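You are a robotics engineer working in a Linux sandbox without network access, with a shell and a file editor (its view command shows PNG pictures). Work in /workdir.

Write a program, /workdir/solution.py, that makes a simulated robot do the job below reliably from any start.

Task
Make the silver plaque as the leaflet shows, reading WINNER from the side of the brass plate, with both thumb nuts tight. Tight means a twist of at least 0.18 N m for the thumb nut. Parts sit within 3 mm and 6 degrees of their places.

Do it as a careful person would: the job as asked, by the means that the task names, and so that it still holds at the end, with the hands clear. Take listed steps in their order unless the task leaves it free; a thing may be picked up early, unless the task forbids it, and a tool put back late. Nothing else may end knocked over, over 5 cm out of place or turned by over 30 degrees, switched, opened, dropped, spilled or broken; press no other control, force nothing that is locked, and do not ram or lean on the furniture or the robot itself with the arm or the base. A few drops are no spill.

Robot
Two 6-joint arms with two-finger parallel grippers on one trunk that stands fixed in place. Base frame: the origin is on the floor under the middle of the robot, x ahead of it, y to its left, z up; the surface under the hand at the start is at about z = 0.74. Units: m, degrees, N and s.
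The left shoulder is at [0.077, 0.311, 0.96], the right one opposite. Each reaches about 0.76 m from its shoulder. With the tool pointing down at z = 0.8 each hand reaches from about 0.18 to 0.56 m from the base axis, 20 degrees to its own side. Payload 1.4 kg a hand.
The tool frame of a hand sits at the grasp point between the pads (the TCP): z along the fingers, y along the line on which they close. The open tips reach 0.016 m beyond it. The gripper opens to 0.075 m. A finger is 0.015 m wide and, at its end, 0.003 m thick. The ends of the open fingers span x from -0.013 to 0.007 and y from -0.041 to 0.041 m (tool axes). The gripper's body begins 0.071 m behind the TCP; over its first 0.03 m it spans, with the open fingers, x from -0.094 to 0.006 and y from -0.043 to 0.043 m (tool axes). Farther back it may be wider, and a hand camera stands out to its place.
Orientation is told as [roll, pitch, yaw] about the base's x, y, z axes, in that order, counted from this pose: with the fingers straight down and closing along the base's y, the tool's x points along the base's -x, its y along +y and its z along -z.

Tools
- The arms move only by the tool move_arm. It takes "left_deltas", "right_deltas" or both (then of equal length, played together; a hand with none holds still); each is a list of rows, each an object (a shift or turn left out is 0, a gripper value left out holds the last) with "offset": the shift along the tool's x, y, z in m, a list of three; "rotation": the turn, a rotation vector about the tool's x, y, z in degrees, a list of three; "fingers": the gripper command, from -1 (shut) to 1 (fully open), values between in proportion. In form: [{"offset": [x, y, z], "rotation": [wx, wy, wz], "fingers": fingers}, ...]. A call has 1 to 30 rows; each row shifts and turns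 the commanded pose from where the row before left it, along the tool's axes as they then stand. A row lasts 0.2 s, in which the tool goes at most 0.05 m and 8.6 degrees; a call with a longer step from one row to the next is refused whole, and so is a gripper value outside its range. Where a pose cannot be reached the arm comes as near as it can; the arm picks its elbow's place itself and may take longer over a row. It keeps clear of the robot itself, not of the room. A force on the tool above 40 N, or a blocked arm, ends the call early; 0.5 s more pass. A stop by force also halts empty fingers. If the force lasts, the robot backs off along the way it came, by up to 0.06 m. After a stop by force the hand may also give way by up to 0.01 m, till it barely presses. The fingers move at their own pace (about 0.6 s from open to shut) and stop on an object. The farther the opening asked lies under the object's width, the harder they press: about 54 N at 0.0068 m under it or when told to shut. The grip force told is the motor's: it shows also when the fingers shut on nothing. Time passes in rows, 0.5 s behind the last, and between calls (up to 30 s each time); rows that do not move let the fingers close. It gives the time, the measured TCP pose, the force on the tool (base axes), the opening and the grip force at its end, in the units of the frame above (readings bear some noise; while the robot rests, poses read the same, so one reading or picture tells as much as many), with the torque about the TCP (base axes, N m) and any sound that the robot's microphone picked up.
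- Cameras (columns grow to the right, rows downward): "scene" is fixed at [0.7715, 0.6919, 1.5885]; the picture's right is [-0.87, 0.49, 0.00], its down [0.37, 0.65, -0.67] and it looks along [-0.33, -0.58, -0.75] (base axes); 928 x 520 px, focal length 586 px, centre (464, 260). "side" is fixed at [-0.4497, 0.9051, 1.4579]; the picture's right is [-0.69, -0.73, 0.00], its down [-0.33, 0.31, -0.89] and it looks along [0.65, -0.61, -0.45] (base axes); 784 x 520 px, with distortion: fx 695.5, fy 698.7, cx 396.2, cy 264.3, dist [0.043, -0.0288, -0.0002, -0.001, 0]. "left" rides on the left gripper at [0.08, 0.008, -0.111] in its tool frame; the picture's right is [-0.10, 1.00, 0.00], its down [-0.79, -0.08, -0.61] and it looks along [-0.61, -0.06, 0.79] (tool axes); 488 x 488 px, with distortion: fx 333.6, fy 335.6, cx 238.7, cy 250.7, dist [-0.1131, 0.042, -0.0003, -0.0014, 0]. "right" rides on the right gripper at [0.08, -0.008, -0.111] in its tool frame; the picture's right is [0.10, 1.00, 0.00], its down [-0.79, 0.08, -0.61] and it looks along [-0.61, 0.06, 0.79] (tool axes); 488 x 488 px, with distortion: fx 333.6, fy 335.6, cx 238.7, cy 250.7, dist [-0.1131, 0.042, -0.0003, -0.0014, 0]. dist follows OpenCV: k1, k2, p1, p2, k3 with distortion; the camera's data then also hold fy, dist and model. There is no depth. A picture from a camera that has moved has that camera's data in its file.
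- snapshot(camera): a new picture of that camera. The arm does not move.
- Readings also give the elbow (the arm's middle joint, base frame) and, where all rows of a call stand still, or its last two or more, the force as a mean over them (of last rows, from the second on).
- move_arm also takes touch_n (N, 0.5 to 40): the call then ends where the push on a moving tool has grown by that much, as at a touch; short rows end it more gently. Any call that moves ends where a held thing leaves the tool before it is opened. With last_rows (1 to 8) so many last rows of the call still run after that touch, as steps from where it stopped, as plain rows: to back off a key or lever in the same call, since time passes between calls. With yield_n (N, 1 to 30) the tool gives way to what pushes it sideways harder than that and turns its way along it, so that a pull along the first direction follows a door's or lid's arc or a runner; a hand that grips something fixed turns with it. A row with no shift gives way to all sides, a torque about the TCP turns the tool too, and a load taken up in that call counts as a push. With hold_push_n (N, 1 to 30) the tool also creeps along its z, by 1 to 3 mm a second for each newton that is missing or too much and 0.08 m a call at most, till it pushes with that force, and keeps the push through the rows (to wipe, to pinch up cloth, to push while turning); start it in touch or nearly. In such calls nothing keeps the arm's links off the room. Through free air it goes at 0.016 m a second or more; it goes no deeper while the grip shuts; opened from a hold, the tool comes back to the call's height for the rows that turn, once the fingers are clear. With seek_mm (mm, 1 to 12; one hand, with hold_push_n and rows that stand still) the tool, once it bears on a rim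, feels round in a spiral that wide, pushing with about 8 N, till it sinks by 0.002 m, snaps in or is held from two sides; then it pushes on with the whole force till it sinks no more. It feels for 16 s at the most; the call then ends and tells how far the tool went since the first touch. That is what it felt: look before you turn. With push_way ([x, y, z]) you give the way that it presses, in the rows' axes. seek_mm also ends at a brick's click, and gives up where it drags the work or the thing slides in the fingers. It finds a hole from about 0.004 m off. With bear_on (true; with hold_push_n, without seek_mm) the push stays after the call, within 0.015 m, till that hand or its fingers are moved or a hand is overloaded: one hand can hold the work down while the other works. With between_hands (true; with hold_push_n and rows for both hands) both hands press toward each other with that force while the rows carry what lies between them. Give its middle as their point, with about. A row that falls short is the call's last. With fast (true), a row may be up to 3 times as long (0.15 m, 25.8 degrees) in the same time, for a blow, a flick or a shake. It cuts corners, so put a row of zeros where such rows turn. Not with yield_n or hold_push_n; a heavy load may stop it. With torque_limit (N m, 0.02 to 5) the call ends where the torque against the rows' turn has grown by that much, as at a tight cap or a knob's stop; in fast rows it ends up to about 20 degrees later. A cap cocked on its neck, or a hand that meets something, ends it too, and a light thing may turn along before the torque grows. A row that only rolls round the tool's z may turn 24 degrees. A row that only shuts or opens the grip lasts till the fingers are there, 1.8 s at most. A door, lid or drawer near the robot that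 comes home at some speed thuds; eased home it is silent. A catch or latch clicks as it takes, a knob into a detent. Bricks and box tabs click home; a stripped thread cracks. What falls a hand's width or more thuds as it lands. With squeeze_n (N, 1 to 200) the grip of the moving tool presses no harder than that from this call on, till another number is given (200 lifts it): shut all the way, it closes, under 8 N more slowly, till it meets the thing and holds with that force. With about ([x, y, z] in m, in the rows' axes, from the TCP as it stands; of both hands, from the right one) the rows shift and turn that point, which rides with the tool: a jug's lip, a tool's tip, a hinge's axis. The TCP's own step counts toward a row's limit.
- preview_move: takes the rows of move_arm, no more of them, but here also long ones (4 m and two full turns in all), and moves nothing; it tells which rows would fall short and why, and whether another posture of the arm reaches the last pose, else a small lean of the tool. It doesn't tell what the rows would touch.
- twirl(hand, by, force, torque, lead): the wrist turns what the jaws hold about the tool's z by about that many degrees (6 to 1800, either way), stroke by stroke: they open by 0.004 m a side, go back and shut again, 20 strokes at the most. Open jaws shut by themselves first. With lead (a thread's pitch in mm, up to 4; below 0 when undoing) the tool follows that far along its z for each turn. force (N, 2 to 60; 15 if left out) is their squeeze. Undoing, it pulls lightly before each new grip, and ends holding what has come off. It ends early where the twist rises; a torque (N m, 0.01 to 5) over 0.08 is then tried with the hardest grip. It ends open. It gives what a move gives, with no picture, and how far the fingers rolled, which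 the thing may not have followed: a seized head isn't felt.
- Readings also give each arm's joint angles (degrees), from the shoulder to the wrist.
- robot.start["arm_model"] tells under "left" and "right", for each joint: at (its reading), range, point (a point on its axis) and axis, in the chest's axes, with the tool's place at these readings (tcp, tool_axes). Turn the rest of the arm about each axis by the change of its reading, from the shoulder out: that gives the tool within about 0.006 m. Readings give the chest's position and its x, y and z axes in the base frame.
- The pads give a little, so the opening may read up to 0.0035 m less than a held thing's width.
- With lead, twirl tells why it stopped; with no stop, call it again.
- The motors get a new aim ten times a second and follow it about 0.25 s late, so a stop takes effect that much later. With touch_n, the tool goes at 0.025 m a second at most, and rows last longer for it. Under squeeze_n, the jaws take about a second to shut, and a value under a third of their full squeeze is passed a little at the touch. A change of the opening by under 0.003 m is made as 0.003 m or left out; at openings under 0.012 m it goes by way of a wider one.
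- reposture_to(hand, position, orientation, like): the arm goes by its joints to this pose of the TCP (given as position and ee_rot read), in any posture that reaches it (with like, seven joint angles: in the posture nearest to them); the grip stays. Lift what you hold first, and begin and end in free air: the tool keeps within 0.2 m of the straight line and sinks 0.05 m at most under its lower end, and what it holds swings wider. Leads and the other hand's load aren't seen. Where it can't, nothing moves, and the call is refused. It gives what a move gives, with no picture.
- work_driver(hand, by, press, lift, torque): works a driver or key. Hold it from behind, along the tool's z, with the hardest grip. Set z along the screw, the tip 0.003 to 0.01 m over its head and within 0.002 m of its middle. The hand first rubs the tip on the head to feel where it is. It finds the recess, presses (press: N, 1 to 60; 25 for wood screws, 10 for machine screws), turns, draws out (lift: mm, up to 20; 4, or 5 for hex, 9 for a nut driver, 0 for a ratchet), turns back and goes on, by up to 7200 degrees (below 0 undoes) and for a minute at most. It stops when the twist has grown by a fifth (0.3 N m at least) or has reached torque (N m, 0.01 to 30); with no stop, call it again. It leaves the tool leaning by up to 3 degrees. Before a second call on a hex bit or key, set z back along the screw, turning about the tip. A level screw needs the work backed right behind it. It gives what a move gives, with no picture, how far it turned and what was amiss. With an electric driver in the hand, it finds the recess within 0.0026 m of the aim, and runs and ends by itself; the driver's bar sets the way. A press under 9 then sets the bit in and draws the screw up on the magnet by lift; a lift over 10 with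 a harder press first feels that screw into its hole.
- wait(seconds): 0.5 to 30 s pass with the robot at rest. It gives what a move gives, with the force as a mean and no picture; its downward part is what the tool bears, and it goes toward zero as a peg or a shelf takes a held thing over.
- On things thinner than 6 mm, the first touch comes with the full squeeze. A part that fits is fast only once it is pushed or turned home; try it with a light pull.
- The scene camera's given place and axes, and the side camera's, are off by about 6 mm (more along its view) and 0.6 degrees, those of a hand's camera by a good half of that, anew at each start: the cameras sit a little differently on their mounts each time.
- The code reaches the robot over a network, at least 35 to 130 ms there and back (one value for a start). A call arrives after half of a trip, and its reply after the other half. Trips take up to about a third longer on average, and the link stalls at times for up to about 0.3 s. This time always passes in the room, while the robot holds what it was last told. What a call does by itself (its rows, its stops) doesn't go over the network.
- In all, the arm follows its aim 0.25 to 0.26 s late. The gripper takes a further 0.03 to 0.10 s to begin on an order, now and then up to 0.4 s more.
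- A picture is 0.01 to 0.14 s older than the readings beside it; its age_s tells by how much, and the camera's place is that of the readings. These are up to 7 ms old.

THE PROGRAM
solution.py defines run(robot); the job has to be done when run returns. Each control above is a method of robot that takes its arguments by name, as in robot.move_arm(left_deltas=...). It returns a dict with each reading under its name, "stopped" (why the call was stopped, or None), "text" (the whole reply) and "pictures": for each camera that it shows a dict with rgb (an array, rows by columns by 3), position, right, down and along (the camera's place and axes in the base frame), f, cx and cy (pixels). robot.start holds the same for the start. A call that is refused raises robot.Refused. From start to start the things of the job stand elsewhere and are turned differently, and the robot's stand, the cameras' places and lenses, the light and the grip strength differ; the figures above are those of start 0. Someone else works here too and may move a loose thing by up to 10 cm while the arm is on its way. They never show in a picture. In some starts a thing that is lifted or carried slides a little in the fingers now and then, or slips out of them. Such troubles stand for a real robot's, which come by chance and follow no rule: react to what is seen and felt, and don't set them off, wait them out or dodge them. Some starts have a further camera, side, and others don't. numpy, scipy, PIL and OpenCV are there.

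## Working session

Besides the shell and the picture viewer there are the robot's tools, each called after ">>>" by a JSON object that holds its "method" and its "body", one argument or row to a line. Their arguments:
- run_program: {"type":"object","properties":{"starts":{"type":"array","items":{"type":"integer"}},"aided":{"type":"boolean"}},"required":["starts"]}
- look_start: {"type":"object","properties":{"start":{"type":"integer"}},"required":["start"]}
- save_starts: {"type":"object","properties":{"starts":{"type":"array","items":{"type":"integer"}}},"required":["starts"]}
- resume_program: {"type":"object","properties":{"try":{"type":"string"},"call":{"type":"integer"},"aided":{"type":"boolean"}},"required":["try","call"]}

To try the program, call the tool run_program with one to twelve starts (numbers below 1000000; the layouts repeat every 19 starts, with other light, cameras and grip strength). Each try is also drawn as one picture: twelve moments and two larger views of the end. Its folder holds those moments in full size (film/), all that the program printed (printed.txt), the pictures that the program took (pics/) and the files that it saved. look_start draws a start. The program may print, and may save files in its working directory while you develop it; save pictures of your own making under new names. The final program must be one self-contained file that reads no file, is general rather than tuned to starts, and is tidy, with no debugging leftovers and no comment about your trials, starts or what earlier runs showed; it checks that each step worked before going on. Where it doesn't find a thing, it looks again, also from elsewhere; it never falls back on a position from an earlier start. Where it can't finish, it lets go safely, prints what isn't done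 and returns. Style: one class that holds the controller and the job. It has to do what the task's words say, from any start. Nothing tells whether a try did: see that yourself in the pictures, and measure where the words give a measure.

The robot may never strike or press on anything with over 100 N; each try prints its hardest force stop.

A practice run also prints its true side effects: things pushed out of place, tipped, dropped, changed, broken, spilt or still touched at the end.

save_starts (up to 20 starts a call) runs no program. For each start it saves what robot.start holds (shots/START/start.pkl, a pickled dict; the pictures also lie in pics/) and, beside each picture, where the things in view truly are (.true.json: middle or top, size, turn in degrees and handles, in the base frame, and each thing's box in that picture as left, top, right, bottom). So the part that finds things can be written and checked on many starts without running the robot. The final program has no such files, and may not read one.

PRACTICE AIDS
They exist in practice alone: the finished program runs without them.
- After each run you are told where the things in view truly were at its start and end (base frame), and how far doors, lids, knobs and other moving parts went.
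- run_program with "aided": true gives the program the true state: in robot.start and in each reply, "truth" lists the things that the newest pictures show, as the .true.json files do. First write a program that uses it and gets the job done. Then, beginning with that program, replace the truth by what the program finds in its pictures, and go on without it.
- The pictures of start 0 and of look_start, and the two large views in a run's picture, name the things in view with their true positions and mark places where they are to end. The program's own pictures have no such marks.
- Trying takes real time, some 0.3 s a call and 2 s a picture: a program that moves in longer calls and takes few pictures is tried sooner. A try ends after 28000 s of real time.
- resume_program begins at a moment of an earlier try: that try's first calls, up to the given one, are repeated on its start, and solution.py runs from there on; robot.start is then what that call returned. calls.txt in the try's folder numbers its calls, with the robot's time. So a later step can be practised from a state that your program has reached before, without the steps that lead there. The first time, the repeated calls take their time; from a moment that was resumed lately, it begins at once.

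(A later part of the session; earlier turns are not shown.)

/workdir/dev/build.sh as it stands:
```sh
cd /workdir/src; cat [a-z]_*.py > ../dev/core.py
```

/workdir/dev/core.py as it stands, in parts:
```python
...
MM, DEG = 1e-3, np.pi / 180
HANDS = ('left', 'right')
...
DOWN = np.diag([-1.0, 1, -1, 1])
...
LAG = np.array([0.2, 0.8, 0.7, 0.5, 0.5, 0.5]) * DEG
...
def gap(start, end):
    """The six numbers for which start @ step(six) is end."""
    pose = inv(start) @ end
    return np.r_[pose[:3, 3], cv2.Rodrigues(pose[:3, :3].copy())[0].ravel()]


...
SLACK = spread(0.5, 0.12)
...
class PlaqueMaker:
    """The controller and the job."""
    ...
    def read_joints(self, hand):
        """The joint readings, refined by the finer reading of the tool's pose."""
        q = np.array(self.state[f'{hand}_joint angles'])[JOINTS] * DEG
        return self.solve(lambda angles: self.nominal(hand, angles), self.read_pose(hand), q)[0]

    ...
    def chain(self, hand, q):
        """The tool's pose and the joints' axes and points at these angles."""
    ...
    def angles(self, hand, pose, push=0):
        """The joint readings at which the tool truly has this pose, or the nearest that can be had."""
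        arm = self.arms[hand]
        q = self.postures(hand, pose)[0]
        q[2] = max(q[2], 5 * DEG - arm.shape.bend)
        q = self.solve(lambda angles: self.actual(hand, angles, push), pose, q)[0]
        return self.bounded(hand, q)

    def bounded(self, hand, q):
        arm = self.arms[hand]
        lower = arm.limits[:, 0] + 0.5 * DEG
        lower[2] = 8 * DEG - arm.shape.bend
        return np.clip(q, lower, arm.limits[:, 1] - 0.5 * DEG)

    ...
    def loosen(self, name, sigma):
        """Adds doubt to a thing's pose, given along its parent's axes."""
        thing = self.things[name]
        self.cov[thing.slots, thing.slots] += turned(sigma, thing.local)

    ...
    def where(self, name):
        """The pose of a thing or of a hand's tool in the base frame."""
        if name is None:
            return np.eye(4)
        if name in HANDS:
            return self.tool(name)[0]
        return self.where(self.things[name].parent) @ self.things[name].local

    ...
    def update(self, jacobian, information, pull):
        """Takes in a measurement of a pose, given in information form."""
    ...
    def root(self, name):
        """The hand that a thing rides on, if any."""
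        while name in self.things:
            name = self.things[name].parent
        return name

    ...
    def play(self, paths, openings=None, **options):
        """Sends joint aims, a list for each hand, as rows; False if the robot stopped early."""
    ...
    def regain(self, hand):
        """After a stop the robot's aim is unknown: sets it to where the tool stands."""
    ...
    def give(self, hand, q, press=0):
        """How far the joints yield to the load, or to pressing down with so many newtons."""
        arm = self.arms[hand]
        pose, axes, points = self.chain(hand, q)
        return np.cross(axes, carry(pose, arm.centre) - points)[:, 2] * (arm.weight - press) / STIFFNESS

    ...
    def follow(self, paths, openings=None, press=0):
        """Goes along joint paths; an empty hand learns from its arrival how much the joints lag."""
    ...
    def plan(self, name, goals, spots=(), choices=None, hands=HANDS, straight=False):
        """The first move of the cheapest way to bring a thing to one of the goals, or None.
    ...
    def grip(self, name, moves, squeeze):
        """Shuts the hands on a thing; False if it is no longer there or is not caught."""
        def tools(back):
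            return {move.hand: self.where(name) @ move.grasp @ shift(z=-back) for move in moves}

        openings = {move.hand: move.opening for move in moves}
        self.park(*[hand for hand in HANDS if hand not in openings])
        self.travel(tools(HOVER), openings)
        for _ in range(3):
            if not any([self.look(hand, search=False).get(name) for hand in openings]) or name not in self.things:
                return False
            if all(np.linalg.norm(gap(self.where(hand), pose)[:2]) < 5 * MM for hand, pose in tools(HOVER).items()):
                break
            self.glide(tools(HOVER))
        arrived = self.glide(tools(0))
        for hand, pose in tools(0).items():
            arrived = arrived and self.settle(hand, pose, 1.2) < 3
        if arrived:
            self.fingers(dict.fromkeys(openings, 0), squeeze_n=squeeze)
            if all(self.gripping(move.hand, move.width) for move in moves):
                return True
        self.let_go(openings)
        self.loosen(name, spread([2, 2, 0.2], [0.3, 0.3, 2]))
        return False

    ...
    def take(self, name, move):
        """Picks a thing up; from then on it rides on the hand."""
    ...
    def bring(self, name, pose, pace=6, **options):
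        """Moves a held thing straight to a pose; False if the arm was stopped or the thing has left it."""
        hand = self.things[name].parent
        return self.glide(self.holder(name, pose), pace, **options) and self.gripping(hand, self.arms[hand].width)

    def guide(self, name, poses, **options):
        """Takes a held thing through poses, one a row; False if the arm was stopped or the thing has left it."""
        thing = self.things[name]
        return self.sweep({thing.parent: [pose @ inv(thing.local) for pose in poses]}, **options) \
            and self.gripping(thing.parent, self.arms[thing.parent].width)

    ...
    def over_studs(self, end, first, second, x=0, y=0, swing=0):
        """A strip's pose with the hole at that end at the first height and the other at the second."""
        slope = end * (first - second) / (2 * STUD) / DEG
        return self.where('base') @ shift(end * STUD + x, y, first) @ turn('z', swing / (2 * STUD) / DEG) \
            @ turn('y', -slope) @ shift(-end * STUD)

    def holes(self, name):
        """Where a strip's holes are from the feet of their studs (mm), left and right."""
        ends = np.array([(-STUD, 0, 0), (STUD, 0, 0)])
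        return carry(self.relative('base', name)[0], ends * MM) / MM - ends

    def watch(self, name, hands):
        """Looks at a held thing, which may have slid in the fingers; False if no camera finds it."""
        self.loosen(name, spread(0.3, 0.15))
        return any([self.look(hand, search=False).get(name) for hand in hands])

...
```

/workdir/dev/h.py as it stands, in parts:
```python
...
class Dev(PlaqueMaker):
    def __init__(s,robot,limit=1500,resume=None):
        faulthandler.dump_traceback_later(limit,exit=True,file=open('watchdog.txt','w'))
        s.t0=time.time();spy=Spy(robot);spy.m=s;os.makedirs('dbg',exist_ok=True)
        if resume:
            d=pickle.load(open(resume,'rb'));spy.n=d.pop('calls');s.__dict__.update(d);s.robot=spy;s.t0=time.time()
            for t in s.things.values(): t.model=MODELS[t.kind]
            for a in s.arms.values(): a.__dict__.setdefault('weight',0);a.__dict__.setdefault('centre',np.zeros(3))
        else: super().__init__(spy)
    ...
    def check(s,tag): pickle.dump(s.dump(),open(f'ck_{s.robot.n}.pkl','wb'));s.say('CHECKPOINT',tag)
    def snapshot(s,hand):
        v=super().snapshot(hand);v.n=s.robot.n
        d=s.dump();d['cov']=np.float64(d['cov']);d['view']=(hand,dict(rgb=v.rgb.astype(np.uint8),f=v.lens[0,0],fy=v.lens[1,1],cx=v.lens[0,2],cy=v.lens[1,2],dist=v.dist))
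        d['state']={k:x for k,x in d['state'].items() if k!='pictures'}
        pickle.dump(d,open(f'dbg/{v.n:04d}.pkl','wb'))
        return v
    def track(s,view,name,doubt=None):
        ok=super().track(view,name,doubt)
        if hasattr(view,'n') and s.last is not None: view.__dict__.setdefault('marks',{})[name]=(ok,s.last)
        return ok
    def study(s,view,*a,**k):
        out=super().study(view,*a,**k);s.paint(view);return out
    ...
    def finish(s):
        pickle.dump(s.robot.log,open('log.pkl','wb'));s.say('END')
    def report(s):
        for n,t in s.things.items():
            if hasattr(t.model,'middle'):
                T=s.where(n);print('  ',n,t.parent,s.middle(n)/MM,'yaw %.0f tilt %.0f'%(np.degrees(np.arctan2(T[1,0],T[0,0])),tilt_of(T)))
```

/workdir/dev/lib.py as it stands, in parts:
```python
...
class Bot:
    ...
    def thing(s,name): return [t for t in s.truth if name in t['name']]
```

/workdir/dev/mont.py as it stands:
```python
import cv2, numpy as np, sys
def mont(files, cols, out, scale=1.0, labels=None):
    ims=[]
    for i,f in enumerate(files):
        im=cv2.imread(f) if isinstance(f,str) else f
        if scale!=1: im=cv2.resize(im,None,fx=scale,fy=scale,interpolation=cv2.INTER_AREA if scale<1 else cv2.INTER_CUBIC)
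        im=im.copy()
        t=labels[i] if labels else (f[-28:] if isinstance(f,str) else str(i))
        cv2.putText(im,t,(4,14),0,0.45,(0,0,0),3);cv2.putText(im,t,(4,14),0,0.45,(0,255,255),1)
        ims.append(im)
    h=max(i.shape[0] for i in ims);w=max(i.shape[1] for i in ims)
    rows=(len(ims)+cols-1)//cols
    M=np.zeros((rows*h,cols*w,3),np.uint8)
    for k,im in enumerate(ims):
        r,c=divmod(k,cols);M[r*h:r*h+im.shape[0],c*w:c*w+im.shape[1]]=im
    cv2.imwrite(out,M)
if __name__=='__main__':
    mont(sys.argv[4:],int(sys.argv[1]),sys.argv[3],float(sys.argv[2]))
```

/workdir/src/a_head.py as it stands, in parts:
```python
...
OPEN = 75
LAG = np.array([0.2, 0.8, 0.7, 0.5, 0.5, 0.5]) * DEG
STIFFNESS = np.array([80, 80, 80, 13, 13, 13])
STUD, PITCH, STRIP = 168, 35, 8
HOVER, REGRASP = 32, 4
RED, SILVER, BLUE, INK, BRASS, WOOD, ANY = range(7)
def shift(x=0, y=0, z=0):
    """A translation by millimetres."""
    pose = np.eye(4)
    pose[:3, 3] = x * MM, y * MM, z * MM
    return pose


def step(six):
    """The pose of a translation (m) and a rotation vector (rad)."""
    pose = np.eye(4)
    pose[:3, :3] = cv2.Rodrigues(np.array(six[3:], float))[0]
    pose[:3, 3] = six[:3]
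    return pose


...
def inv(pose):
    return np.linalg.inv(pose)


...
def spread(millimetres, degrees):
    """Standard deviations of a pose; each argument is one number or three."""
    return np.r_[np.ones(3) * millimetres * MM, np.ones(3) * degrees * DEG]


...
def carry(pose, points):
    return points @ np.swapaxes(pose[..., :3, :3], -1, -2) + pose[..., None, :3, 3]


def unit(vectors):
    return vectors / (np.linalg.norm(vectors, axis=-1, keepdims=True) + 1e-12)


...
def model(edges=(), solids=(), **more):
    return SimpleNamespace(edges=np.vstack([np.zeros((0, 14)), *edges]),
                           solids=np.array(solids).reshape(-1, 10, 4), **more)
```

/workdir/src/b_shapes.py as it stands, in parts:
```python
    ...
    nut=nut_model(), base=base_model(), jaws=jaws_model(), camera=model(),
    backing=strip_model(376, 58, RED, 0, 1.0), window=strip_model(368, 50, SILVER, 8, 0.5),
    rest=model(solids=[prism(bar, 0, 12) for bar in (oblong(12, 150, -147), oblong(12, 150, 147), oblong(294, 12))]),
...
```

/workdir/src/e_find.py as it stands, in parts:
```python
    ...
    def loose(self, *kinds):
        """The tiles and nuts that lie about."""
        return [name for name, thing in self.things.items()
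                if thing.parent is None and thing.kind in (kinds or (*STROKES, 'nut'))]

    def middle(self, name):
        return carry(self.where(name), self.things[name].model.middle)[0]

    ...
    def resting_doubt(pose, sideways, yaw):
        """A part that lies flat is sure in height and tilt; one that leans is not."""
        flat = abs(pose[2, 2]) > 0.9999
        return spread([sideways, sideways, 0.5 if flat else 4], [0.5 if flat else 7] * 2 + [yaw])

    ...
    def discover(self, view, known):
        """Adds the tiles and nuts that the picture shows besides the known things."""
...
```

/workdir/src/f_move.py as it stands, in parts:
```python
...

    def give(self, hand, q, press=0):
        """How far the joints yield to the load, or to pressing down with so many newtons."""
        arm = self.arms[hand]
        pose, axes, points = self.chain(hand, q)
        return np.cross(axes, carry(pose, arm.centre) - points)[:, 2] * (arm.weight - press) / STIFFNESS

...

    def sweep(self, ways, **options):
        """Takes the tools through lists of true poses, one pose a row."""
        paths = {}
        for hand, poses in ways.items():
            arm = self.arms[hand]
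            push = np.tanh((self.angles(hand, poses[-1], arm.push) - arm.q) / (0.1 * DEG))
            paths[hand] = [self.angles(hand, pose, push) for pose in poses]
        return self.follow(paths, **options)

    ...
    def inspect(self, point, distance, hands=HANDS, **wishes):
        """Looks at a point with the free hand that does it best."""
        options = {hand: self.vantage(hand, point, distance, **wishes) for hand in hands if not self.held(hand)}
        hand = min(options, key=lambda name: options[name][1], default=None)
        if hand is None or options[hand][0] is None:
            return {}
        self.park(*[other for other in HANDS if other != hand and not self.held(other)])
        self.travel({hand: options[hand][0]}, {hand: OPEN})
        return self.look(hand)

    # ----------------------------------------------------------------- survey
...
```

View /workdir/tmp/m.png

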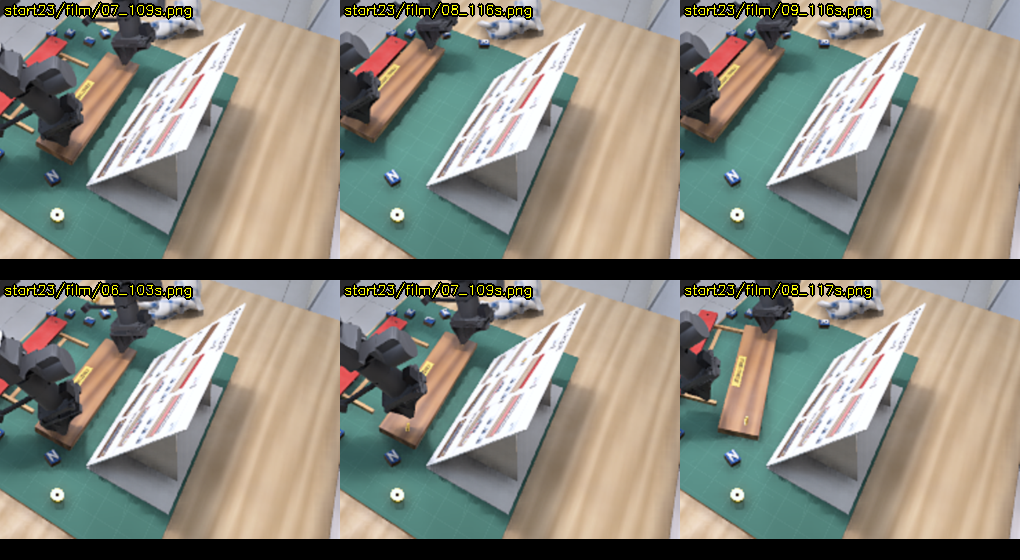

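>>> {"method": "resume_program", "body": {
  "try": "010_start23",
  "call": 70
}}

```text
start 23: the program ran to its end; ended at 180 s after 29 calls; force stops 0; side effects: plaque backing is still touched; picture: runs/012_start23/film.png
truly, at the start (base frame, m): backing strip middle [0.458, 0.165, 0.765], turned -90.0 degrees; window strip middle [0.37, 0.165, 0.765], turned -90.0 degrees; star tile middle [0.455, -0.092, 0.759], turned 180.0 degrees; letter w tile middle [0.37, 0.415, 0.759], turned 0.0 degrees; letter i tile middle [0.335, -0.164, 0.759], turned 31.0 degrees; letter n tile middle [0.322, 0.381, 0.759], turned -5.0 degrees; letter n tile middle [0.599, -0.071, 0.759], turned -115.0 degrees; letter e tile middle [0.464, 0.478, 0.759], turned 50.0 degrees; letter r tile middle [0.586, 0.503, 0.759], turned -61.0 degrees; star tile middle [0.445, -0.143, 0.759], turned -8.0 degrees; thumb nut middle [0.397, 0.54, 0.752], turned 44.0 degrees; thumb nut middle [0.656, -0.147, 0.76], turned 140.0 degrees; strip rest middle [0.415, 0.165, 0.755], turned -90.0 degrees; letter l tile middle [0.44, 0.415, 0.759], turned -90.0 degrees; plaque base middle [0.572, 0.165, 0.775], turned -90.0 degrees; plaque project board middle [0.59, 0.165, 0.744], turned -90.0 degrees
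truly, at the end (base frame, m): backing strip middle [0.479, 0.163, 0.818], turned -89.0 degrees; window strip middle [0.371, 0.165, 0.765], turned -90.0 degrees; star tile middle [0.455, -0.092, 0.759], turned 180.0 degrees; letter w tile middle [0.37, 0.415, 0.759], turned 0.0 degrees; letter i tile middle [0.335, -0.164, 0.759], turned 31.0 degrees; letter n tile middle [0.322, 0.381, 0.759], turned -5.0 degrees; letter n tile middle [0.599, -0.071, 0.759], turned -115.0 degrees; letter e tile middle [0.464, 0.478, 0.759], turned 50.0 degrees; letter r tile middle [0.586, 0.503, 0.759], turned -61.0 degrees; star tile middle [0.445, -0.143, 0.759], turned -8.0 degrees; thumb nut middle [0.397, 0.54, 0.752], turned 44.0 degrees; thumb nut middle [0.656, -0.147, 0.76], turned 140.0 degrees; plaque base middle [0.458, 0.164, 0.785], turned -90.0 degrees; strip rest middle [0.415, 0.165, 0.755], turned -90.0 degrees; plaque project board middle [0.59, 0.165, 0.744], turned -90.0 degrees; letter t tile middle [0.37, -0.085, 0.759], turned -180.0 degrees
[81 t=150 real=23] glide l err [-0.7  0.5 -0.5] [0.1 0.4 0.1] F [-1.1, -0.3, -2.0] w 57.1 43.7 wt 1.0
[82 t=153 real=26] glide l err [0.6 1.8 2.1] [-0.1  0.2 -0.1] F [-7.4, 1.8, -0.2] w 57.1 43.5 wt 1.0
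[84 t=153 real=27] holes [-1.7 -1.1 38.7 -1.7 -0.5 45.4]
[85 t=157 real=32] glide l err [ 1.9 -2.7  6.8] [-0.6 -0.7 -0.1] F [0.5, -0.6, 2.9] w 57.1 43.4 wt 1.0
[87 t=157 real=34] holes [ 1.2  3.2 28.9  1.3  2.5 35.1]
[88 t=162 real=39] glide l err [ 1.5 -1.5  6.9] [-0.5 -0.6 -0.1] F [-0.9, 0.0, 1.5] w 57.1 42.8 wt 1.0
[90 t=162 real=41] holes [ 2.   1.7 28.4  2.1  0.9 34.6]
[91 t=166 real=46] glide l err [3.5 1.  7.1] [-0.7 -0.7 -0.3] F [2.6, -0.9, 2.0] w 57.1 43.6 wt 1.0
[93 t=166 real=48] holes [ 1.4  3.4 28.4  1.5  2.9 34.5]
[94 t=171 real=52] glide l err [2.8 0.3 6.6] [-0.7 -0.7 -0.4] F [2.9, -2.3, 1.1] w 57.1 43.0 wt 1.0
[96 t=171 real=54] holes [-0.3  3.9 28.4 -0.2  2.  32.9]
[97 t=175 real=59] glide l err [ 2.4 -1.4  5.5] [-0.4 -0.6 -0.1] F [4.2, -2.8, 0.5] w 57.1 43.5 wt 1.0
[99 t=175 real=61] holes [ 0.1  4.  28.2  0.1  2.1 32.9]
[100 t=180 real=66] glide l err [ 3.5 -0.2  6.6] [-0.9 -0.7 -0.7] F [-0.9, -0.6, -1.2] w 57.1 43.5 wt 1.0
Traceback (most recent call last):
  File "solution.py", line 11, in run
    assert m.thread(name,level)
           ~~~~~~~~^^^^^^^^^^^^
AssertionError
[100 t=180 real=66] END
```

```bash
cd /workdir; cat > solution.py <<'EOF'
import sys; sys.path.insert(0,'/workdir/dev')
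from h import *
def run(robot):
    m=Dev(robot,400);rng=np.random.default_rng(1)
    np.set_printoptions(precision=2)
    try:
        m.follow({h:m.line if 0 else [m.angles(h,m.where(h)@step(gap(m.where(h),shift(420,230*m.arms[h].side,900)@DOWN)*k/12)) for k in range(1,13)] for h in HANDS})
        q0={h:m.arms[h].q.copy() for h in HANDS}
        def trial(tag,make,mask=np.ones(6),n=10):
            E=[]
            for i in range(n):
                tg={h:q0[h]+rng.uniform(-.5,.5,6)*DEG for h in HANDS}
                m.play({h:[np.where(mask>0,tg[h]+d,m.arms[h].aim) for d in make()] for h in HANDS})
                E.append([(m.arms[h].q-tg[h])/DEG*mask for h in HANDS])
            E=np.array(E);print(tag,'L',E[:,0].mean(0),'R',E[:,1].mean(0),'sd',E.std(0).mean(0))
        trial('step+',lambda:[-LAG-1*DEG]*2+[LAG])
        trial('step-',lambda:[LAG+1*DEG]*2+[-LAG])
        trial('big+ ',lambda:[-LAG-2.5*DEG]*2+[LAG])
        trial('wrist',lambda:[-LAG-1*DEG]*2+[LAG],np.array([0,0,0,1,1,1]))
        trial('wr 1r',lambda:[-LAG-1*DEG,LAG],np.array([0,0,0,1,1,1]))
        trial('dith ',lambda:[LAG*a*(-1)**k for k,a in enumerate(np.linspace(3,.8,12))]+[0*LAG])
        trial('dith2',lambda:[LAG*a*(-1)**(k//2) for k,a in enumerate(np.linspace(2,.6,16))]+[0*LAG])
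        for i in range(4):
            b={h:m.arms[h].q.copy() for h in HANDS}
            m.play({h:[m.arms[h].aim+np.array([0,1,0,0,0,0])*(1 if i%2 else -1)*k*.6*DEG for k in range(1,5)] for h in HANDS})
            print('J2',[(m.arms[h].q-b[h])/DEG for h in HANDS])
        for i in range(2):
            b=m.arms['left'].q.copy();t=m.state['time'];m.regain('left');print('regain',(m.arms['left'].q-b)/DEG,m.state['time']-t,m.state['text'][:100])
    except Exception: traceback.print_exc(file=sys.stdout)
    m.finish()
EOF
```

```text
(no output)
```

>>> {"method": "run_program", "body": {
  "starts": [0]
}}

```text
start 0: the program ran to its end; ended at 155 s after 77 calls; force stops 0; side effects: none; picture: runs/013_start0/film.png
truly, at the start (base frame, m): backing strip middle [0.458, 0.065, 0.765], turned -90.0 degrees; window strip middle [0.37, 0.065, 0.765], turned -90.0 degrees; star tile middle [0.488, -0.173, 0.759], turned -32.0 degrees; letter w tile middle [0.37, 0.315, 0.759], turned 0.0 degrees; letter i tile middle [0.365, -0.288, 0.759], turned 9.0 degrees; letter n tile middle [0.639, 0.328, 0.759], turned 9.0 degrees; letter n tile middle [0.44, -0.185, 0.759], turned -90.0 degrees; letter e tile middle [0.343, 0.403, 0.759], turned -91.0 degrees; letter r tile middle [0.399, 0.422, 0.759], turned -3.0 degrees; star tile middle [0.71, -0.304, 0.756], turned -23.0 degrees; thumb nut middle [0.644, 0.376, 0.76], turned 7.0 degrees; thumb nut middle [0.48, -0.225, 0.76], turned 91.0 degrees; letter t tile middle [0.37, -0.185, 0.759], turned -180.0 degrees; letter l tile middle [0.44, 0.315, 0.759], turned -90.0 degrees; strip rest middle [0.415, 0.065, 0.755], turned -90.0 degrees; plaque base middle [0.572, 0.065, 0.775],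 turned -90.0 degrees
truly, at the end (base frame, m): backing strip middle [0.458, 0.065, 0.765], turned -90.0 degrees; window strip middle [0.37, 0.065, 0.765], turned -90.0 degrees; star tile middle [0.488, -0.173, 0.759], turned -32.0 degrees; letter w tile middle [0.37, 0.315, 0.759], turned 0.0 degrees; letter i tile middle [0.365, -0.288, 0.759], turned 9.0 degrees; letter n tile middle [0.639, 0.328, 0.759], turned 9.0 degrees; letter n tile middle [0.44, -0.185, 0.759], turned -90.0 degrees; letter e tile middle [0.343, 0.403, 0.759], turned -91.0 degrees; letter r tile middle [0.399, 0.422, 0.759], turned -3.0 degrees; star tile middle [0.71, -0.304, 0.756], turned -23.0 degrees; thumb nut middle [0.644, 0.376, 0.76], turned 7.0 degrees; thumb nut middle [0.48, -0.225, 0.76], turned 91.0 degrees; letter t tile middle [0.37, -0.185, 0.759], turned -180.0 degrees; letter l tile middle [0.44, 0.315, 0.759], turned -90.0 degrees; strip rest middle [0.415, 0.065, 0.755], turned -90.0 degrees; plaque base middle [0.572, 0.065, 0.775], turned -90.0 degrees
step+ L [-0.12 -0.27  0.33  0.25  0.19  0.14] R [-0.07 -0.11 -0.14  0.51  0.1   0.24] sd [0.17 0.32 0.44 0.32 0.12 0.19]
step- L [ 0.09  0.46 -0.21  0.11 -0.3  -0.2 ] R [ 0.16  0.24  0.26 -0.26 -0.15 -0.04] sd [0.15 0.27 0.5  0.38 0.12 0.21]
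big+  L [ 0.02  0.15 -0.14  0.37  0.12  0.11] R [ 0.01 -0.07  0.51  0.17  0.08  0.17] sd [0.17 0.34 0.52 0.36 0.1  0.17]
wrist L [0.   0.   0.   0.06 0.15 0.24] R [0.   0.   0.   0.15 0.11 0.24] sd [0.   0.   0.   0.19 0.11 0.14]
wr 1r L [0.   0.   0.   0.26 0.14 0.28] R [0.   0.   0.   0.25 0.15 0.19] sd [0.   0.   0.   0.21 0.11 0.17]
dith  L [ 0.13 -0.17  0.4  -0.07 -0.12  0.11] R [ 0.03  0.1   0.13 -0.01  0.    0.07] sd [0.11 0.15 0.3  0.26 0.08 0.17]
dith2 L [-0.04  0.24  0.11 -0.26 -0.23 -0.15] R [-0.01  0.42 -0.3   0.15  0.03 -0.08] sd [0.13 0.21 0.26 0.15 0.09 0.16]
J2 [array([ 0.26, -1.72,  0.18,  0.05,  0.16,  0.06]), array([-0.09, -1.17,  0.09,  0.16, -0.05,  0.01])]
J2 [array([-0.04,  1.33, -0.19,  0.17, -0.03,  0.06]), array([-0.1 ,  0.07,  0.07, -0.14,  0.  ,  0.  ])]
J2 [array([-0.06, -1.06, -0.03,  0.15, -0.14, -0.06]), array([-0.02, -0.63,  0.24, -0.13, -0.12, -0.13])]
J2 [array([-0.12,  0.48, -0.14, -0.13,  0.06, -0.02]), array([ 0.13,  1.24, -0.04,  0.13,  0.09,  0.13])]
regain [ 0.08  0.   -0.01  0.02  0.1   0.08] 0.8000000000000114 time: 153.9
left_position: [0.4186, 0.2326, 0.9014]
left_ee_rot: [-0.3, -0.2, 0.7]
left_contact_forc
regain [-0.    0.02 -0.04  0.01  0.   -0.  ] 0.6999999999999886 time: 154.6
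left_position: [0.4187, 0.2326, 0.9014]
left_ee_rot: [-0.3, -0.2, 0.7]
left_contact_forc
[77 t=155 real=91] END
```

```bash
cd /workdir; ls runs/012_start23/dbg/*.jpg | head -8 | tr '\n' ' '; python - <<'EOF'
import sys,glob,cv2,pickle; sys.path.insert(0,'dev')
from mont import mont
def raw(f): return pickle.load(open(f,'rb'))['view'][1]['rgb'][...,::-1]
a=raw('runs/010_start23/dbg/0070.pkl')[165:235,210:280];b=raw('runs/010_start23/dbg/0071.pkl')[165:235,210:280]
fs=sorted(glob.glob('runs/012_start23/dbg/*.jpg'))
mont([cv2.resize(x,(488,488),interpolation=cv2.INTER_CUBIC) for x in (a,b)]+[cv2.imread(f) for f in (fs[1],fs[3],fs[4],fs[5])],3,'tmp/m.png',.85)
EOF
```

```text
runs/012_start23/dbg/0074.jpg runs/012_start23/dbg/0080.jpg runs/012_start23/dbg/0083.jpg runs/012_start23/dbg/0084.jpg runs/012_start23/dbg/0086.jpg runs/012_start23/dbg/0087.jpg runs/012_start23/dbg/0089.jpg runs/012_start23/dbg/0090.jpg 
```

View /workdir/tmp/m.png

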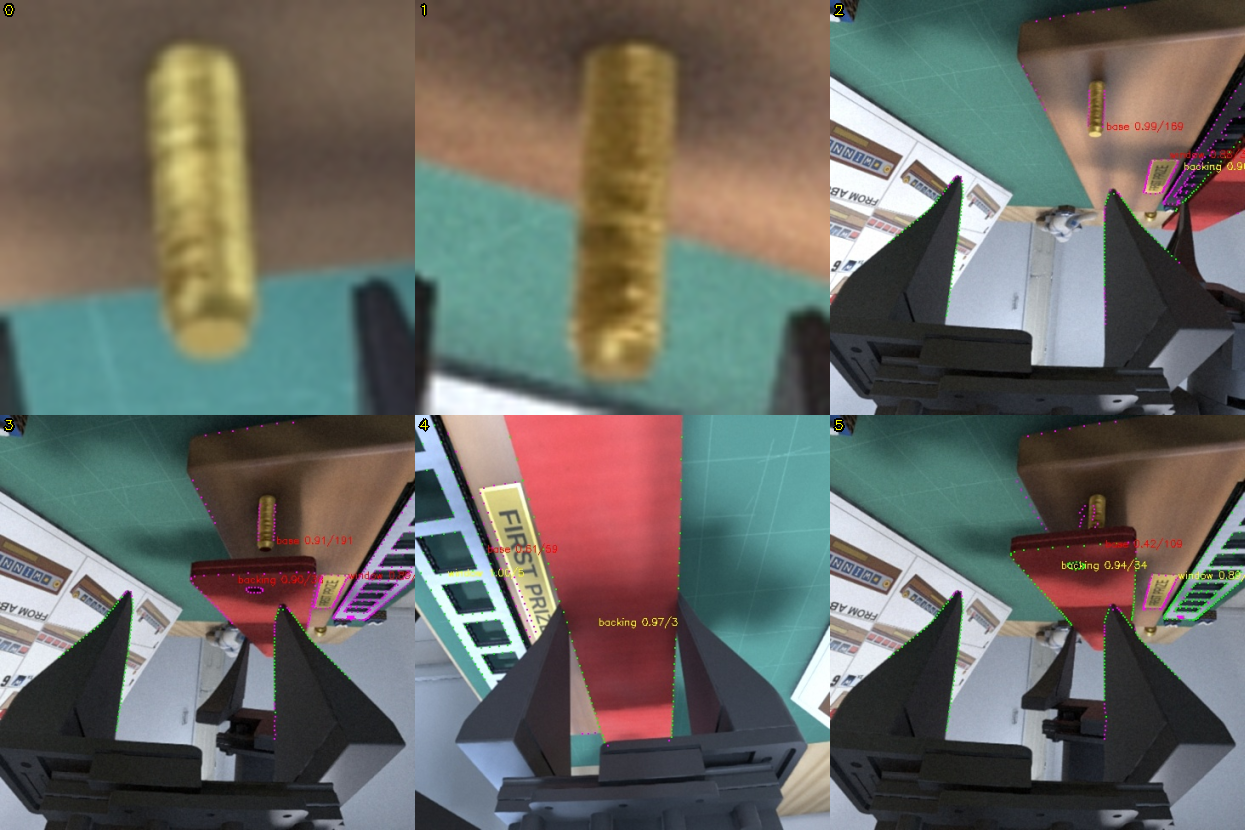

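```bash
cd /workdir; cat > dev/ed.py <<'EOF'
def sub(p,*pairs):
    s=open(p).read()
    for a,b in pairs:
        assert a in s,(p,a)
        s=s.replace(a,b)
    open(p,'w').write(s)
def between(p,a,b,new):
    s=open(p).read();i=s.index(a);j=s.index(b,i+1) if b else len(s)
    open(p,'w').write(s[:i]+new+s[j:])
EOF
python - <<'EOF'
import sys; sys.path.insert(0,'dev')
from ed import *
between('src/e_find.py','    def study(',None,'''    def doubt(self, name):
        """How far a thing may have been nudged without notice, along its parent's axes."""
        if self.root(name):
            return spread(4, 7 if name not in BIG else 2)
        if name in BIG:
            return spread([4, 4, 1.5], [1, 0.3, 1])
        return self.resting_doubt(self.where(name), 5, 12)

    def study(self, view, search=True):
        """Tracks all that the picture shows; tells for each thing in sight whether it is there."""
        if self.arms[view.hand].opening > OPEN - 0.6:
            self.track(view, f'{view.hand} jaws')
        small = [name for name, thing in self.things.items() if hasattr(thing.model, 'middle')]
        camera = self.where(view.camera)[:3, 3]
        names = [*BIG, *(name for name in small if np.linalg.norm(self.middle(name) - camera) < 0.45)]
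        sights = {name: self.track(view, name) for name in names}
        missing = [name for name in names if sights[name] is False]
        if missing and not any(sights[name] for name in names if self.root(name) != view.hand):
            slots = self.arms[view.hand].slots
            self.cov[slots, slots][-6:, -6:] += np.diag(3 * SLACK) ** 2
            sights.update({name: self.track(view, name) for name in missing})
        for name in missing:
            if not sights[name] and (name in BIG or np.linalg.norm(self.middle(name) - camera) < 0.3):
                sights[name] = self.track(view, name, self.doubt(name))
        if search:
            gone = [name for name in self.loose() if sights.get(name) is False]
            self.discover(view, [name for name in ['base', *small] if name not in gone])
        return sights

    def look(self, hand, search=False):
        return self.study(self.snapshot(hand), search)

''')
sub('src/a_head.py',("HOVER, REGRASP","BIG = ('backing', 'window', 'base')\nHOVER, REGRASP"))
sub('src/f_move.py',("        return self.look(hand)\n","        return self.look(hand, search=True)\n"))
for f in('g_hold','h_job'):
    s=open(f'src/{f}.py').read().replace("self.look(hand, search=False)","self.look(hand)");open(f'src/{f}.py','w').write(s)
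sub('dev/h.py',("            for a in s.arms.values(): a.__dict__","            for n,t in s.things.items():\n                if len(t.model.edges) and t.kind!='jaws' and t.parent!='base': s.loosen(n,spread([1.5,1.5,.2],[.1,.05,.3]))\n            for a in s.arms.values(): a.__dict__"))
EOF
sh dev/build.sh
cat > solution.py <<'EOF'
import sys; sys.path.insert(0,'/workdir/dev')
from h import *
def run(robot):
    m=Dev(robot,600,resume='/workdir/runs/010_start23/ck_71.pkl');m.loud=0
    try:
        m.things['base'].local=shift(z=-1.3)@m.things['base'].local
        name='backing';mv=m.plan(name,[m.where('base')])
        assert m.take(name,mv)
        end=1;base=m.where('base')
        m.inspect((base @ shift(end * STUD, 0, 25))[:3, 3], 0.15, ['right'],facing=base[:3, :3] @ unit(np.array([0.55 * end, -0.2, 0.8])))
        m.bring(name,shift(z=25)@m.where(name));m.bring(name,m.over_studs(end,38,48),10);m.watch(name,HANDS);m.check('hover')
        H=lambda:m.holes(name)[1]
        for k in range(16):
            m.bring(name,m.over_studs(end,36,46),4)
            if k%2==0:
                m.bring(name,m.over_studs(end,31,41),2);a=H()
                m.bring(name,m.over_studs(end,21,36),2)
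            else:
                a=H();n=24;ang=np.arange(n)*np.pi/3;r=np.minimum(3.5,np.minimum(1+np.arange(n),n-1.-np.arange(n)))
                m.guide(name,[m.over_studs(end,h,h+13,rr*np.cos(t),rr*np.sin(t)) for h,t,rr in zip(np.linspace(31,21,n),ang,r)])
            b=H();m.watch(name,['right']);print('peck' if k%2==0 else 'wigl',a,b,H())
    except Exception: traceback.print_exc(file=sys.stdout)
    m.finish()
EOF
```

```text
(no output)
```

>>> {"method": "resume_program", "body": {
  "try": "010_start23",
  "call": 70
}}

```text
start 23: the program ran to its end; ended at 247 s after 69 calls; force stops 0; side effects: plaque backing is still touched; picture: runs/014_start23/film.png
truly, at the start (base frame, m): backing strip middle [0.458, 0.165, 0.765], turned -90.0 degrees; window strip middle [0.37, 0.165, 0.765], turned -90.0 degrees; star tile middle [0.455, -0.092, 0.759], turned 180.0 degrees; letter w tile middle [0.37, 0.415, 0.759], turned 0.0 degrees; letter i tile middle [0.335, -0.164, 0.759], turned 31.0 degrees; letter n tile middle [0.322, 0.381, 0.759], turned -5.0 degrees; letter n tile middle [0.599, -0.071, 0.759], turned -115.0 degrees; letter e tile middle [0.464, 0.478, 0.759], turned 50.0 degrees; letter r tile middle [0.586, 0.503, 0.759], turned -61.0 degrees; star tile middle [0.445, -0.143, 0.759], turned -8.0 degrees; thumb nut middle [0.397, 0.54, 0.752], turned 44.0 degrees; thumb nut middle [0.656, -0.147, 0.76], turned 140.0 degrees; strip rest middle [0.415, 0.165, 0.755], turned -90.0 degrees; letter l tile middle [0.44, 0.415, 0.759], turned -90.0 degrees; plaque base middle [0.572, 0.165, 0.775], turned -90.0 degrees; plaque project board middle [0.59, 0.165, 0.744], turned -90.0 degrees
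truly, at the end (base frame, m): backing strip middle [0.472, 0.165, 0.817], turned -90.0 degrees; window strip middle [0.37, 0.165, 0.765], turned -90.0 degrees; star tile middle [0.455, -0.092, 0.759], turned 180.0 degrees; letter w tile middle [0.37, 0.415, 0.759], turned 0.0 degrees; letter i tile middle [0.335, -0.164, 0.759], turned 31.0 degrees; letter n tile middle [0.322, 0.381, 0.759], turned -5.0 degrees; letter n tile middle [0.599, -0.071, 0.759], turned -115.0 degrees; letter e tile middle [0.464, 0.478, 0.759], turned 50.0 degrees; letter r tile middle [0.586, 0.503, 0.759], turned -61.0 degrees; star tile middle [0.445, -0.143, 0.759], turned -8.0 degrees; thumb nut middle [0.397, 0.54, 0.752], turned 44.0 degrees; thumb nut middle [0.656, -0.147, 0.76], turned 140.0 degrees; plaque base middle [0.457, 0.164, 0.785], turned -90.0 degrees; strip rest middle [0.415, 0.165, 0.755], turned -90.0 degrees; plaque project board middle [0.59, 0.165, 0.744], turned -90.0 degrees; letter t tile middle [0.37, -0.085, 0.759], turned -180.0 degrees
[84 t=151 real=24] CHECKPOINT hover
peck [-0.3  0.8 34. ] [-0.2  1.  25.2] [-0.5  2.8 27.4]
wigl [-0.4 -1.4 36.8] [ 0.3  1.5 25.2] [-0.4  1.  26.8]
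peck [ 1.8  0.8 34.2] [-0.7  1.4 26.6] [-0.2  1.9 27.3]
wigl [-0.6  0.5 36.4] [ 0.2  1.4 26.2] [ 0.2  0.8 27.1]
peck [-1.4 -0.3 32.6] [-0.1  2.9 26.8] [-0.2  2.9 27.7]
wigl [-2.5 -2.5 34.7] [ 1.3  2.2 26.7] [ 1.7  2.6 27.4]
peck [-1.5  1.9 34.8] [-0.2  0.7 26.7] [-0.1  0.5 26.9]
wigl [-3.6 -2.6 36.4] [ 0.2 -0.3 23.8] [ 0.4 -1.  24.1]
peck [-1.7  0.3 34.8] [-1.4  0.6 26.8] [-1.5  1.2 28. ]
wigl [-1.1 -2.5 35.5] [ 2.6  0.4 26.3] [ 2.5  1.2 27.9]
peck [-1.5  1.2 35.5] [-0.3  4.  28.6] [-0.4  3.  28.4]
wigl [-0.8 -1.5 37.1] [-0.7 -0.1 24.7] [-0.3 -0.7 26. ]
peck [-0.1  0.4 35. ] [ 0.   2.7 27.8] [-0.   3.  28.4]
wigl [-1.2 -0.6 38.5] [ 0.1 -0.1 26. ] [-0.  -0.1 28. ]
peck [-0.3  0.6 35.3] [-1.   1.2 27.3] [-0.8  1.5 27.9]
wigl [-0.9 -2.6 38.9] [-0.4 -0.2 25.9] [-0.6 -0.5 27.7]
[140 t=247 real=130] END
```

```bash
cd /workdir; cat > tmp/t11.py <<'EOF'
import sys; sys.path.insert(0,'/workdir/dev')
from off import *
m=PlaqueMaker(SimpleNamespace(start=pickle.load(open('/workdir/shots/4/start.pkl','rb'))))
prev=None
for l in pickle.load(open('/workdir/runs/014_start23/log.pkl','rb')):
    if l['kind']!='move_arm' or 'left_deltas' not in l['kw']: continue
    m.state=l['r'];q=m.read_joints('left')
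    if prev is not None and l['n']<112: print(l['n'],len(l['kw']['left_deltas']),'e',((l['aim']['left']-q)/DEG).round(2),'dq',((q-prev)/DEG).round(1),'z',l['r']['left_position'][2])
    prev=q
m.arms['left'].weight=1;print(m.give('left',q)/DEG)
print(pickle.load(open('/workdir/runs/014_start23/ck_84.pkl','rb'))['arms']['left'].lag/DEG)
EOF
timeout 60 python tmp/t11.py
```

```text
75 7 e [ 0.35  0.75  0.59 -0.88  0.41  0.2 ] dq [ 1.   4.6  1.6 -5.8  0.4  0.3] z 0.7873
76 2 e [ 0.33  0.31  0.55 -0.86 -0.21  0.06] dq [-0.1  0.   0.1 -0.1 -0.3 -0.2] z 0.7869
77 1 e [ 0.31  0.31  0.55 -0.76 -0.25 -0.06] dq [ 0.   0.  -0.  -0.1  0.   0.1] z 0.7869
78 7 e [ 0.01 -0.93 -0.24  0.14 -0.03  0.09] dq [-0.4 -4.  -2.8  7.   0.2 -0.2] z 0.8212
81 6 e [-0.12 -1.06 -0.5   0.39 -0.08 -0.17] dq [-0.2 -2.5 -2.7  5.3  0.3 -0.1] z 0.8467
82 12 e [ 0.14  1.02 -1.1   0.58  0.79 -0.16] dq [ -5.9  20.5 -34.   14.    0.7  -5.5] z 0.8473
85 4 e [ 0.32  1.27 -1.35  0.64  0.17  0.26] dq [ 0.9  1.3 -2.   1.6 -0.   0.5] z 0.8468
86 6 e [ 0.11  0.61  0.12 -0.78  0.27  0.05] dq [-0.1  0.9 -0.4 -0.8 -0.  -0.1] z 0.8411
87 7 e [ 0.41  1.05  0.08 -0.24  0.73  0.38] dq [ 0.4  0.4  0.9 -1.4  0.7  0.3] z 0.8343
89 4 e [ 0.19 -0.81 -0.95  0.51 -0.08 -0.31] dq [-0.  -0.7 -0.8  2.2 -0.5 -0.4] z 0.8436
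90 24 e [ 0.31  0.77 -0.49  0.32  0.35  0.05] dq [ 0.2  1.   0.9 -2.1  0.6  0.3] z 0.8326
92 4 e [ 0.37 -1.18 -0.57  0.34  0.49 -0.04] dq [-0.  -0.3 -1.6  2.4  0.3 -0.3] z 0.8422
93 4 e [ 0.22  0.54  0.56 -0.47 -0.02  0.11] dq [ 0.2 -0.1  0.6 -1.3 -0.5  0.4] z 0.8394
94 7 e [ 0.44  1.19  0.18 -0.41  0.66  0.31] dq [ 0.1  0.3  0.7 -0.9  1.1  0.1] z 0.8348
96 3 e [-0.21 -0.85 -0.88  0.81 -0.37 -0.35] dq [-0.6 -0.6 -0.8  1.7 -0.7 -0.3] z 0.8428
97 24 e [ 0.26  1.04 -0.69  0.55  0.19  0.24] dq [ 0.5  0.6  1.1 -2.   0.5  0.1] z 0.8331
99 4 e [-0.03 -0.66 -0.89  0.77 -0.16 -0.05] dq [-0.4 -0.7 -1.4  2.1 -0.3 -0.2] z 0.844
100 5 e [ 0.3   0.98 -0.19 -0.17  0.29  0.35] dq [ 0.3  0.1  1.  -1.2  0.4  0. ] z 0.839
101 6 e [ 0.45  0.9  -0.32 -0.57  0.66  0.35] dq [ 0.2  1.  -0.7 -0.4  0.6  0.4] z 0.8346
103 3 e [-0.04 -1.03 -0.9   0.21 -0.18  0.03] dq [-0.5 -0.7 -0.2  2.  -0.8 -0.3] z 0.8413
104 24 e [ 0.22  1.12 -0.82  0.97  0.3   0.24] dq [ 0.6  0.4  1.2 -3.   0.6  0.4] z 0.8326
106 4 e [-0.05 -0.93  0.02 -0.14 -0.2  -0.32] dq [-0.7 -0.6 -1.9  3.2 -0.4 -0.1] z 0.8456
107 6 e [ 0.5   0.63  0.91 -0.95  0.32 -0.01] dq [ 0.3  0.2  0.8 -1.3  0.3 -0.2] z 0.8405
108 7 e [ 0.36  1.42 -0.2  -0.1   0.63  0.39] dq [ 0.5  0.1  1.4 -1.7  0.7  0.4] z 0.8341
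110 3 e [-0.02 -0.37 -1.8   0.76 -0.08 -0.01] dq [-0.8 -0.9 -0.4  2.1 -1.  -0.5] z 0.8423
111 24 e [ 0.19  0.9  -0.92  0.57  0.25  0.11] dq [ 0.8  1.3  0.5 -2.1  0.7  0.6] z 0.8308
[-0.   -0.3  -0.15  0.14  0.21  0.01]
[0.28 0.72 0.53 0.55 0.47 0.24]
```

```bash
cd /workdir; python - <<'EOF'
import sys; sys.path.insert(0,'dev')
from ed import *
between('src/f_move.py','    def give(','    def sweep(','''    def give(self, hand, q, press):
        """How far the joints yield to the load, and to pressing down with (newtons, point in the tool's frame)."""
        arm = self.arms[hand]
        pose, axes, points = self.chain(hand, q)
        return sum(np.cross(axes, carry(pose, point) - points)[:, 2] * force
                   for force, point in ((arm.weight, arm.centre), (-press[0], press[1]))) / STIFFNESS

    def lead(self, hand, path, press, point):
        """Aims that run ahead of a joint path by as much as load and friction hold each joint back."""
        arm = self.arms[hand]
        changes = np.diff([arm.q, *path], axis=0)
        return [self.bounded(hand, q + self.give(hand, q, (force, point)) + arm.lag * np.tanh(change / (0.02 * DEG)))
                for q, change, force in zip(path, changes, np.broadcast_to(press, len(path)))]

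    def follow(self, paths, openings=None, press=0, point=np.zeros(3)):
        """Goes along joint paths; an empty hand learns from its arrival how much the joints lag."""
        starts = {hand: self.arms[hand].q for hand in paths}
        done = self.play({hand: self.lead(hand, path, press, point) for hand, path in paths.items()}, openings)
        for hand, path in paths.items():
            arm = self.arms[hand]
            recent = path[-1] - [starts[hand], *path][max(0, len(path) - 3)]
            lag = (arm.aim - arm.q) * np.sign(recent)
            telling = (np.abs(recent) > 0.6 * DEG) & (lag > 0) & (lag < 2.5 * LAG)
            if done and not arm.weight and not np.any(press):
                arm.lag = np.where(telling, arm.lag + 0.1 * (lag - arm.lag), arm.lag)
        return done

''')
sub('src/b_shapes.py',("RED, 0, 1.0)","RED, 0, 0.5)"),("SILVER, 8, 0.5)","SILVER, 8, 0.3)"))
sub('src/a_head.py',("LAG = np.array([0.2, 0.8, 0.7, 0.5, 0.5, 0.5])","LAG = np.array([0.28, 0.8, 0.7, 0.5, 0.45, 0.35])"))
EOF
sh dev/build.sh
cat > solution.py <<'EOF'
import sys; sys.path.insert(0,'/workdir/dev')
from h import *
def run(robot):
    m=Dev(robot,700,resume='/workdir/runs/010_start23/ck_71.pkl');m.loud=0
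    try:
        m.things['base'].local=shift(z=-1.3)@m.things['base'].local
        name='backing';mv=m.plan(name,[m.where('base')])
        assert m.take(name,mv)
        end=1;base=m.where('base')
        m.inspect((base @ shift(end * STUD, 0, 25))[:3, 3], 0.15, ['right'],facing=base[:3, :3] @ unit(np.array([0.55 * end, -0.2, 0.8])))
        m.bring(name,shift(z=25)@m.where(name));m.bring(name,m.over_studs(end,38,48),10);m.watch(name,HANDS);m.check('hover')
        H=lambda:m.holes(name)[::-1].ravel()
        at=lambda x:(m.things[name].local@shift(x))[:3,3]
        n=21;ang=np.arange(n)*np.pi/3;r=np.minimum(3.5,np.minimum(1+np.arange(n),(n-1.-np.arange(n))/2));P=np.clip(np.linspace(-.6,1.8,n),0,1.5)
        for k in range(9):
            m.bring(name,m.over_studs(end,34,44),4)
            m.guide(name,[m.over_studs(end,h,h+13,rr*np.cos(t),rr*np.sin(t)) for h,t,rr in zip(np.linspace(31,25,n),ang,r)],press=P,point=at(168))
            b=H();m.watch(name,['right']);print('first',b[:3],H(),(gap(inv(mv.grasp),m.things[name].local)/spread(1,1))[3:])
            if H()[2]<24 and k>=5: break
        for k in range(6):
            m.bring(name,m.over_studs(end,19,34),4);a=H()
            m.guide(name,[m.over_studs(end,19,h,swing=1.5*rr*np.sin(t)) for h,t,rr in zip(np.linspace(31,25,n),ang,r)],press=P,point=at(-168))
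            b=H();m.watch(name,HANDS);print('second',a[3:],b[3:],H(),(gap(inv(mv.grasp),m.things[name].local)/spread(1,1))[3:])
    except Exception: traceback.print_exc(file=sys.stdout)
    m.finish()
EOF
```

```text
(no output)
```

>>> {"method": "resume_program", "body": {
  "try": "010_start23",
  "call": 70
}}

```text
start 23: the program ran to its end; ended at 230 s after 57 calls; force stops 0; side effects: plaque backing is still touched; picture: runs/015_start23/film.png
truly, at the start (base frame, m): backing strip middle [0.458, 0.165, 0.765], turned -90.0 degrees; window strip middle [0.37, 0.165, 0.765], turned -90.0 degrees; star tile middle [0.455, -0.092, 0.759], turned 180.0 degrees; letter w tile middle [0.37, 0.415, 0.759], turned 0.0 degrees; letter i tile middle [0.335, -0.164, 0.759], turned 31.0 degrees; letter n tile middle [0.322, 0.381, 0.759], turned -5.0 degrees; letter n tile middle [0.599, -0.071, 0.759], turned -115.0 degrees; letter e tile middle [0.464, 0.478, 0.759], turned 50.0 degrees; letter r tile middle [0.586, 0.503, 0.759], turned -61.0 degrees; star tile middle [0.445, -0.143, 0.759], turned -8.0 degrees; thumb nut middle [0.397, 0.54, 0.752], turned 44.0 degrees; thumb nut middle [0.656, -0.147, 0.76], turned 140.0 degrees; strip rest middle [0.415, 0.165, 0.755], turned -90.0 degrees; letter l tile middle [0.44, 0.415, 0.759], turned -90.0 degrees; plaque base middle [0.572, 0.165, 0.775], turned -90.0 degrees; plaque project board middle [0.59, 0.165, 0.744], turned -90.0 degrees
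truly, at the end (base frame, m): backing strip middle [0.472, 0.165, 0.806], turned -89.0 degrees; window strip middle [0.371, 0.165, 0.765], turned -90.0 degrees; star tile middle [0.455, -0.092, 0.759], turned 180.0 degrees; letter w tile middle [0.37, 0.415, 0.759], turned 0.0 degrees; letter i tile middle [0.335, -0.164, 0.759], turned 31.0 degrees; letter n tile middle [0.322, 0.381, 0.759], turned -5.0 degrees; letter n tile middle [0.599, -0.071, 0.759], turned -115.0 degrees; letter e tile middle [0.464, 0.478, 0.759], turned 50.0 degrees; letter r tile middle [0.586, 0.503, 0.759], turned -61.0 degrees; star tile middle [0.445, -0.143, 0.759], turned -8.0 degrees; thumb nut middle [0.397, 0.54, 0.752], turned 44.0 degrees; thumb nut middle [0.656, -0.147, 0.76], turned 140.0 degrees; plaque base middle [0.457, 0.165, 0.785], turned -89.0 degrees; strip rest middle [0.415, 0.165, 0.755], turned -90.0 degrees; plaque project board middle [0.59, 0.165, 0.744], turned -90.0 degrees; letter t tile middle [0.37, -0.085, 0.759], turned -180.0 degrees
[86 t=154 real=27] CHECKPOINT hover
first [-0.3 -1.3 21. ] [ 0.1 -0.9 22.3  0.4 -1.5 35.7] [-0.3 -0.2 -0. ]
first [-1.9  1.1 20.7] [-0.4 -0.  21.1 -0.1  0.1 36. ] [-0.2 -0.3 -0.3]
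first [ 0.1  0.2 23. ] [ 0.2  0.6 24.7  0.3  0.1 35.1] [-0.2 -0.8 -0.1]
first [-0.5  2.3 25.4] [-0.6  2.5 27.7 -0.5  1.1 37.2] [-0.2 -1.5 -0.2]
first [-0.5 -0.2 21.3] [ 0.1 -1.  22.8  0.3 -0.1 33.3] [-0.2 -2.1 -0.4]
first [ 0.7  0.  21.7] [ 0.5  0.5 23.   0.7  0.6 34.4] [-0.3 -2.5 -0.3]
second [ 1.1  0.6 34.5] [ 1.5  0.9 18.2] [ 2.1  0.6 19.5  2.1  1.2 18.2] [-0.2 -2.5 -0.3]
second [ 1.1  1.6 30.7] [ 2.8  0.3 18.8] [ 2.1  0.6 20.8  2.1  0.6 19.9] [-0.2 -2.4 -0.3]
second [ 0.6  0.9 33.1] [ 2.6  0.  19.4] [ 2.1  0.6 19.3  2.1  0.5 20.1] [-0.3 -2.3 -0.3]
second [ 0.5  1.  34. ] [ 2.   1.2 19.5] [ 2.1  0.2 18.6  2.1  1.  20.8] [-0.2 -2.1 -0.3]
second [ 0.7  2.1 34.3] [ 0.9  0.6 20. ] [ 1.8  0.7 21.4  1.8  0.5 20.1] [-0.2 -1.9 -0.4]
second [ 1.3  1.  34.7] [ 2.7  0.6 18.9] [ 1.8  0.6 20.   1.8  0.9 19. ] [-0.2 -1.9 -0.4]
[128 t=230 real=134] END
```

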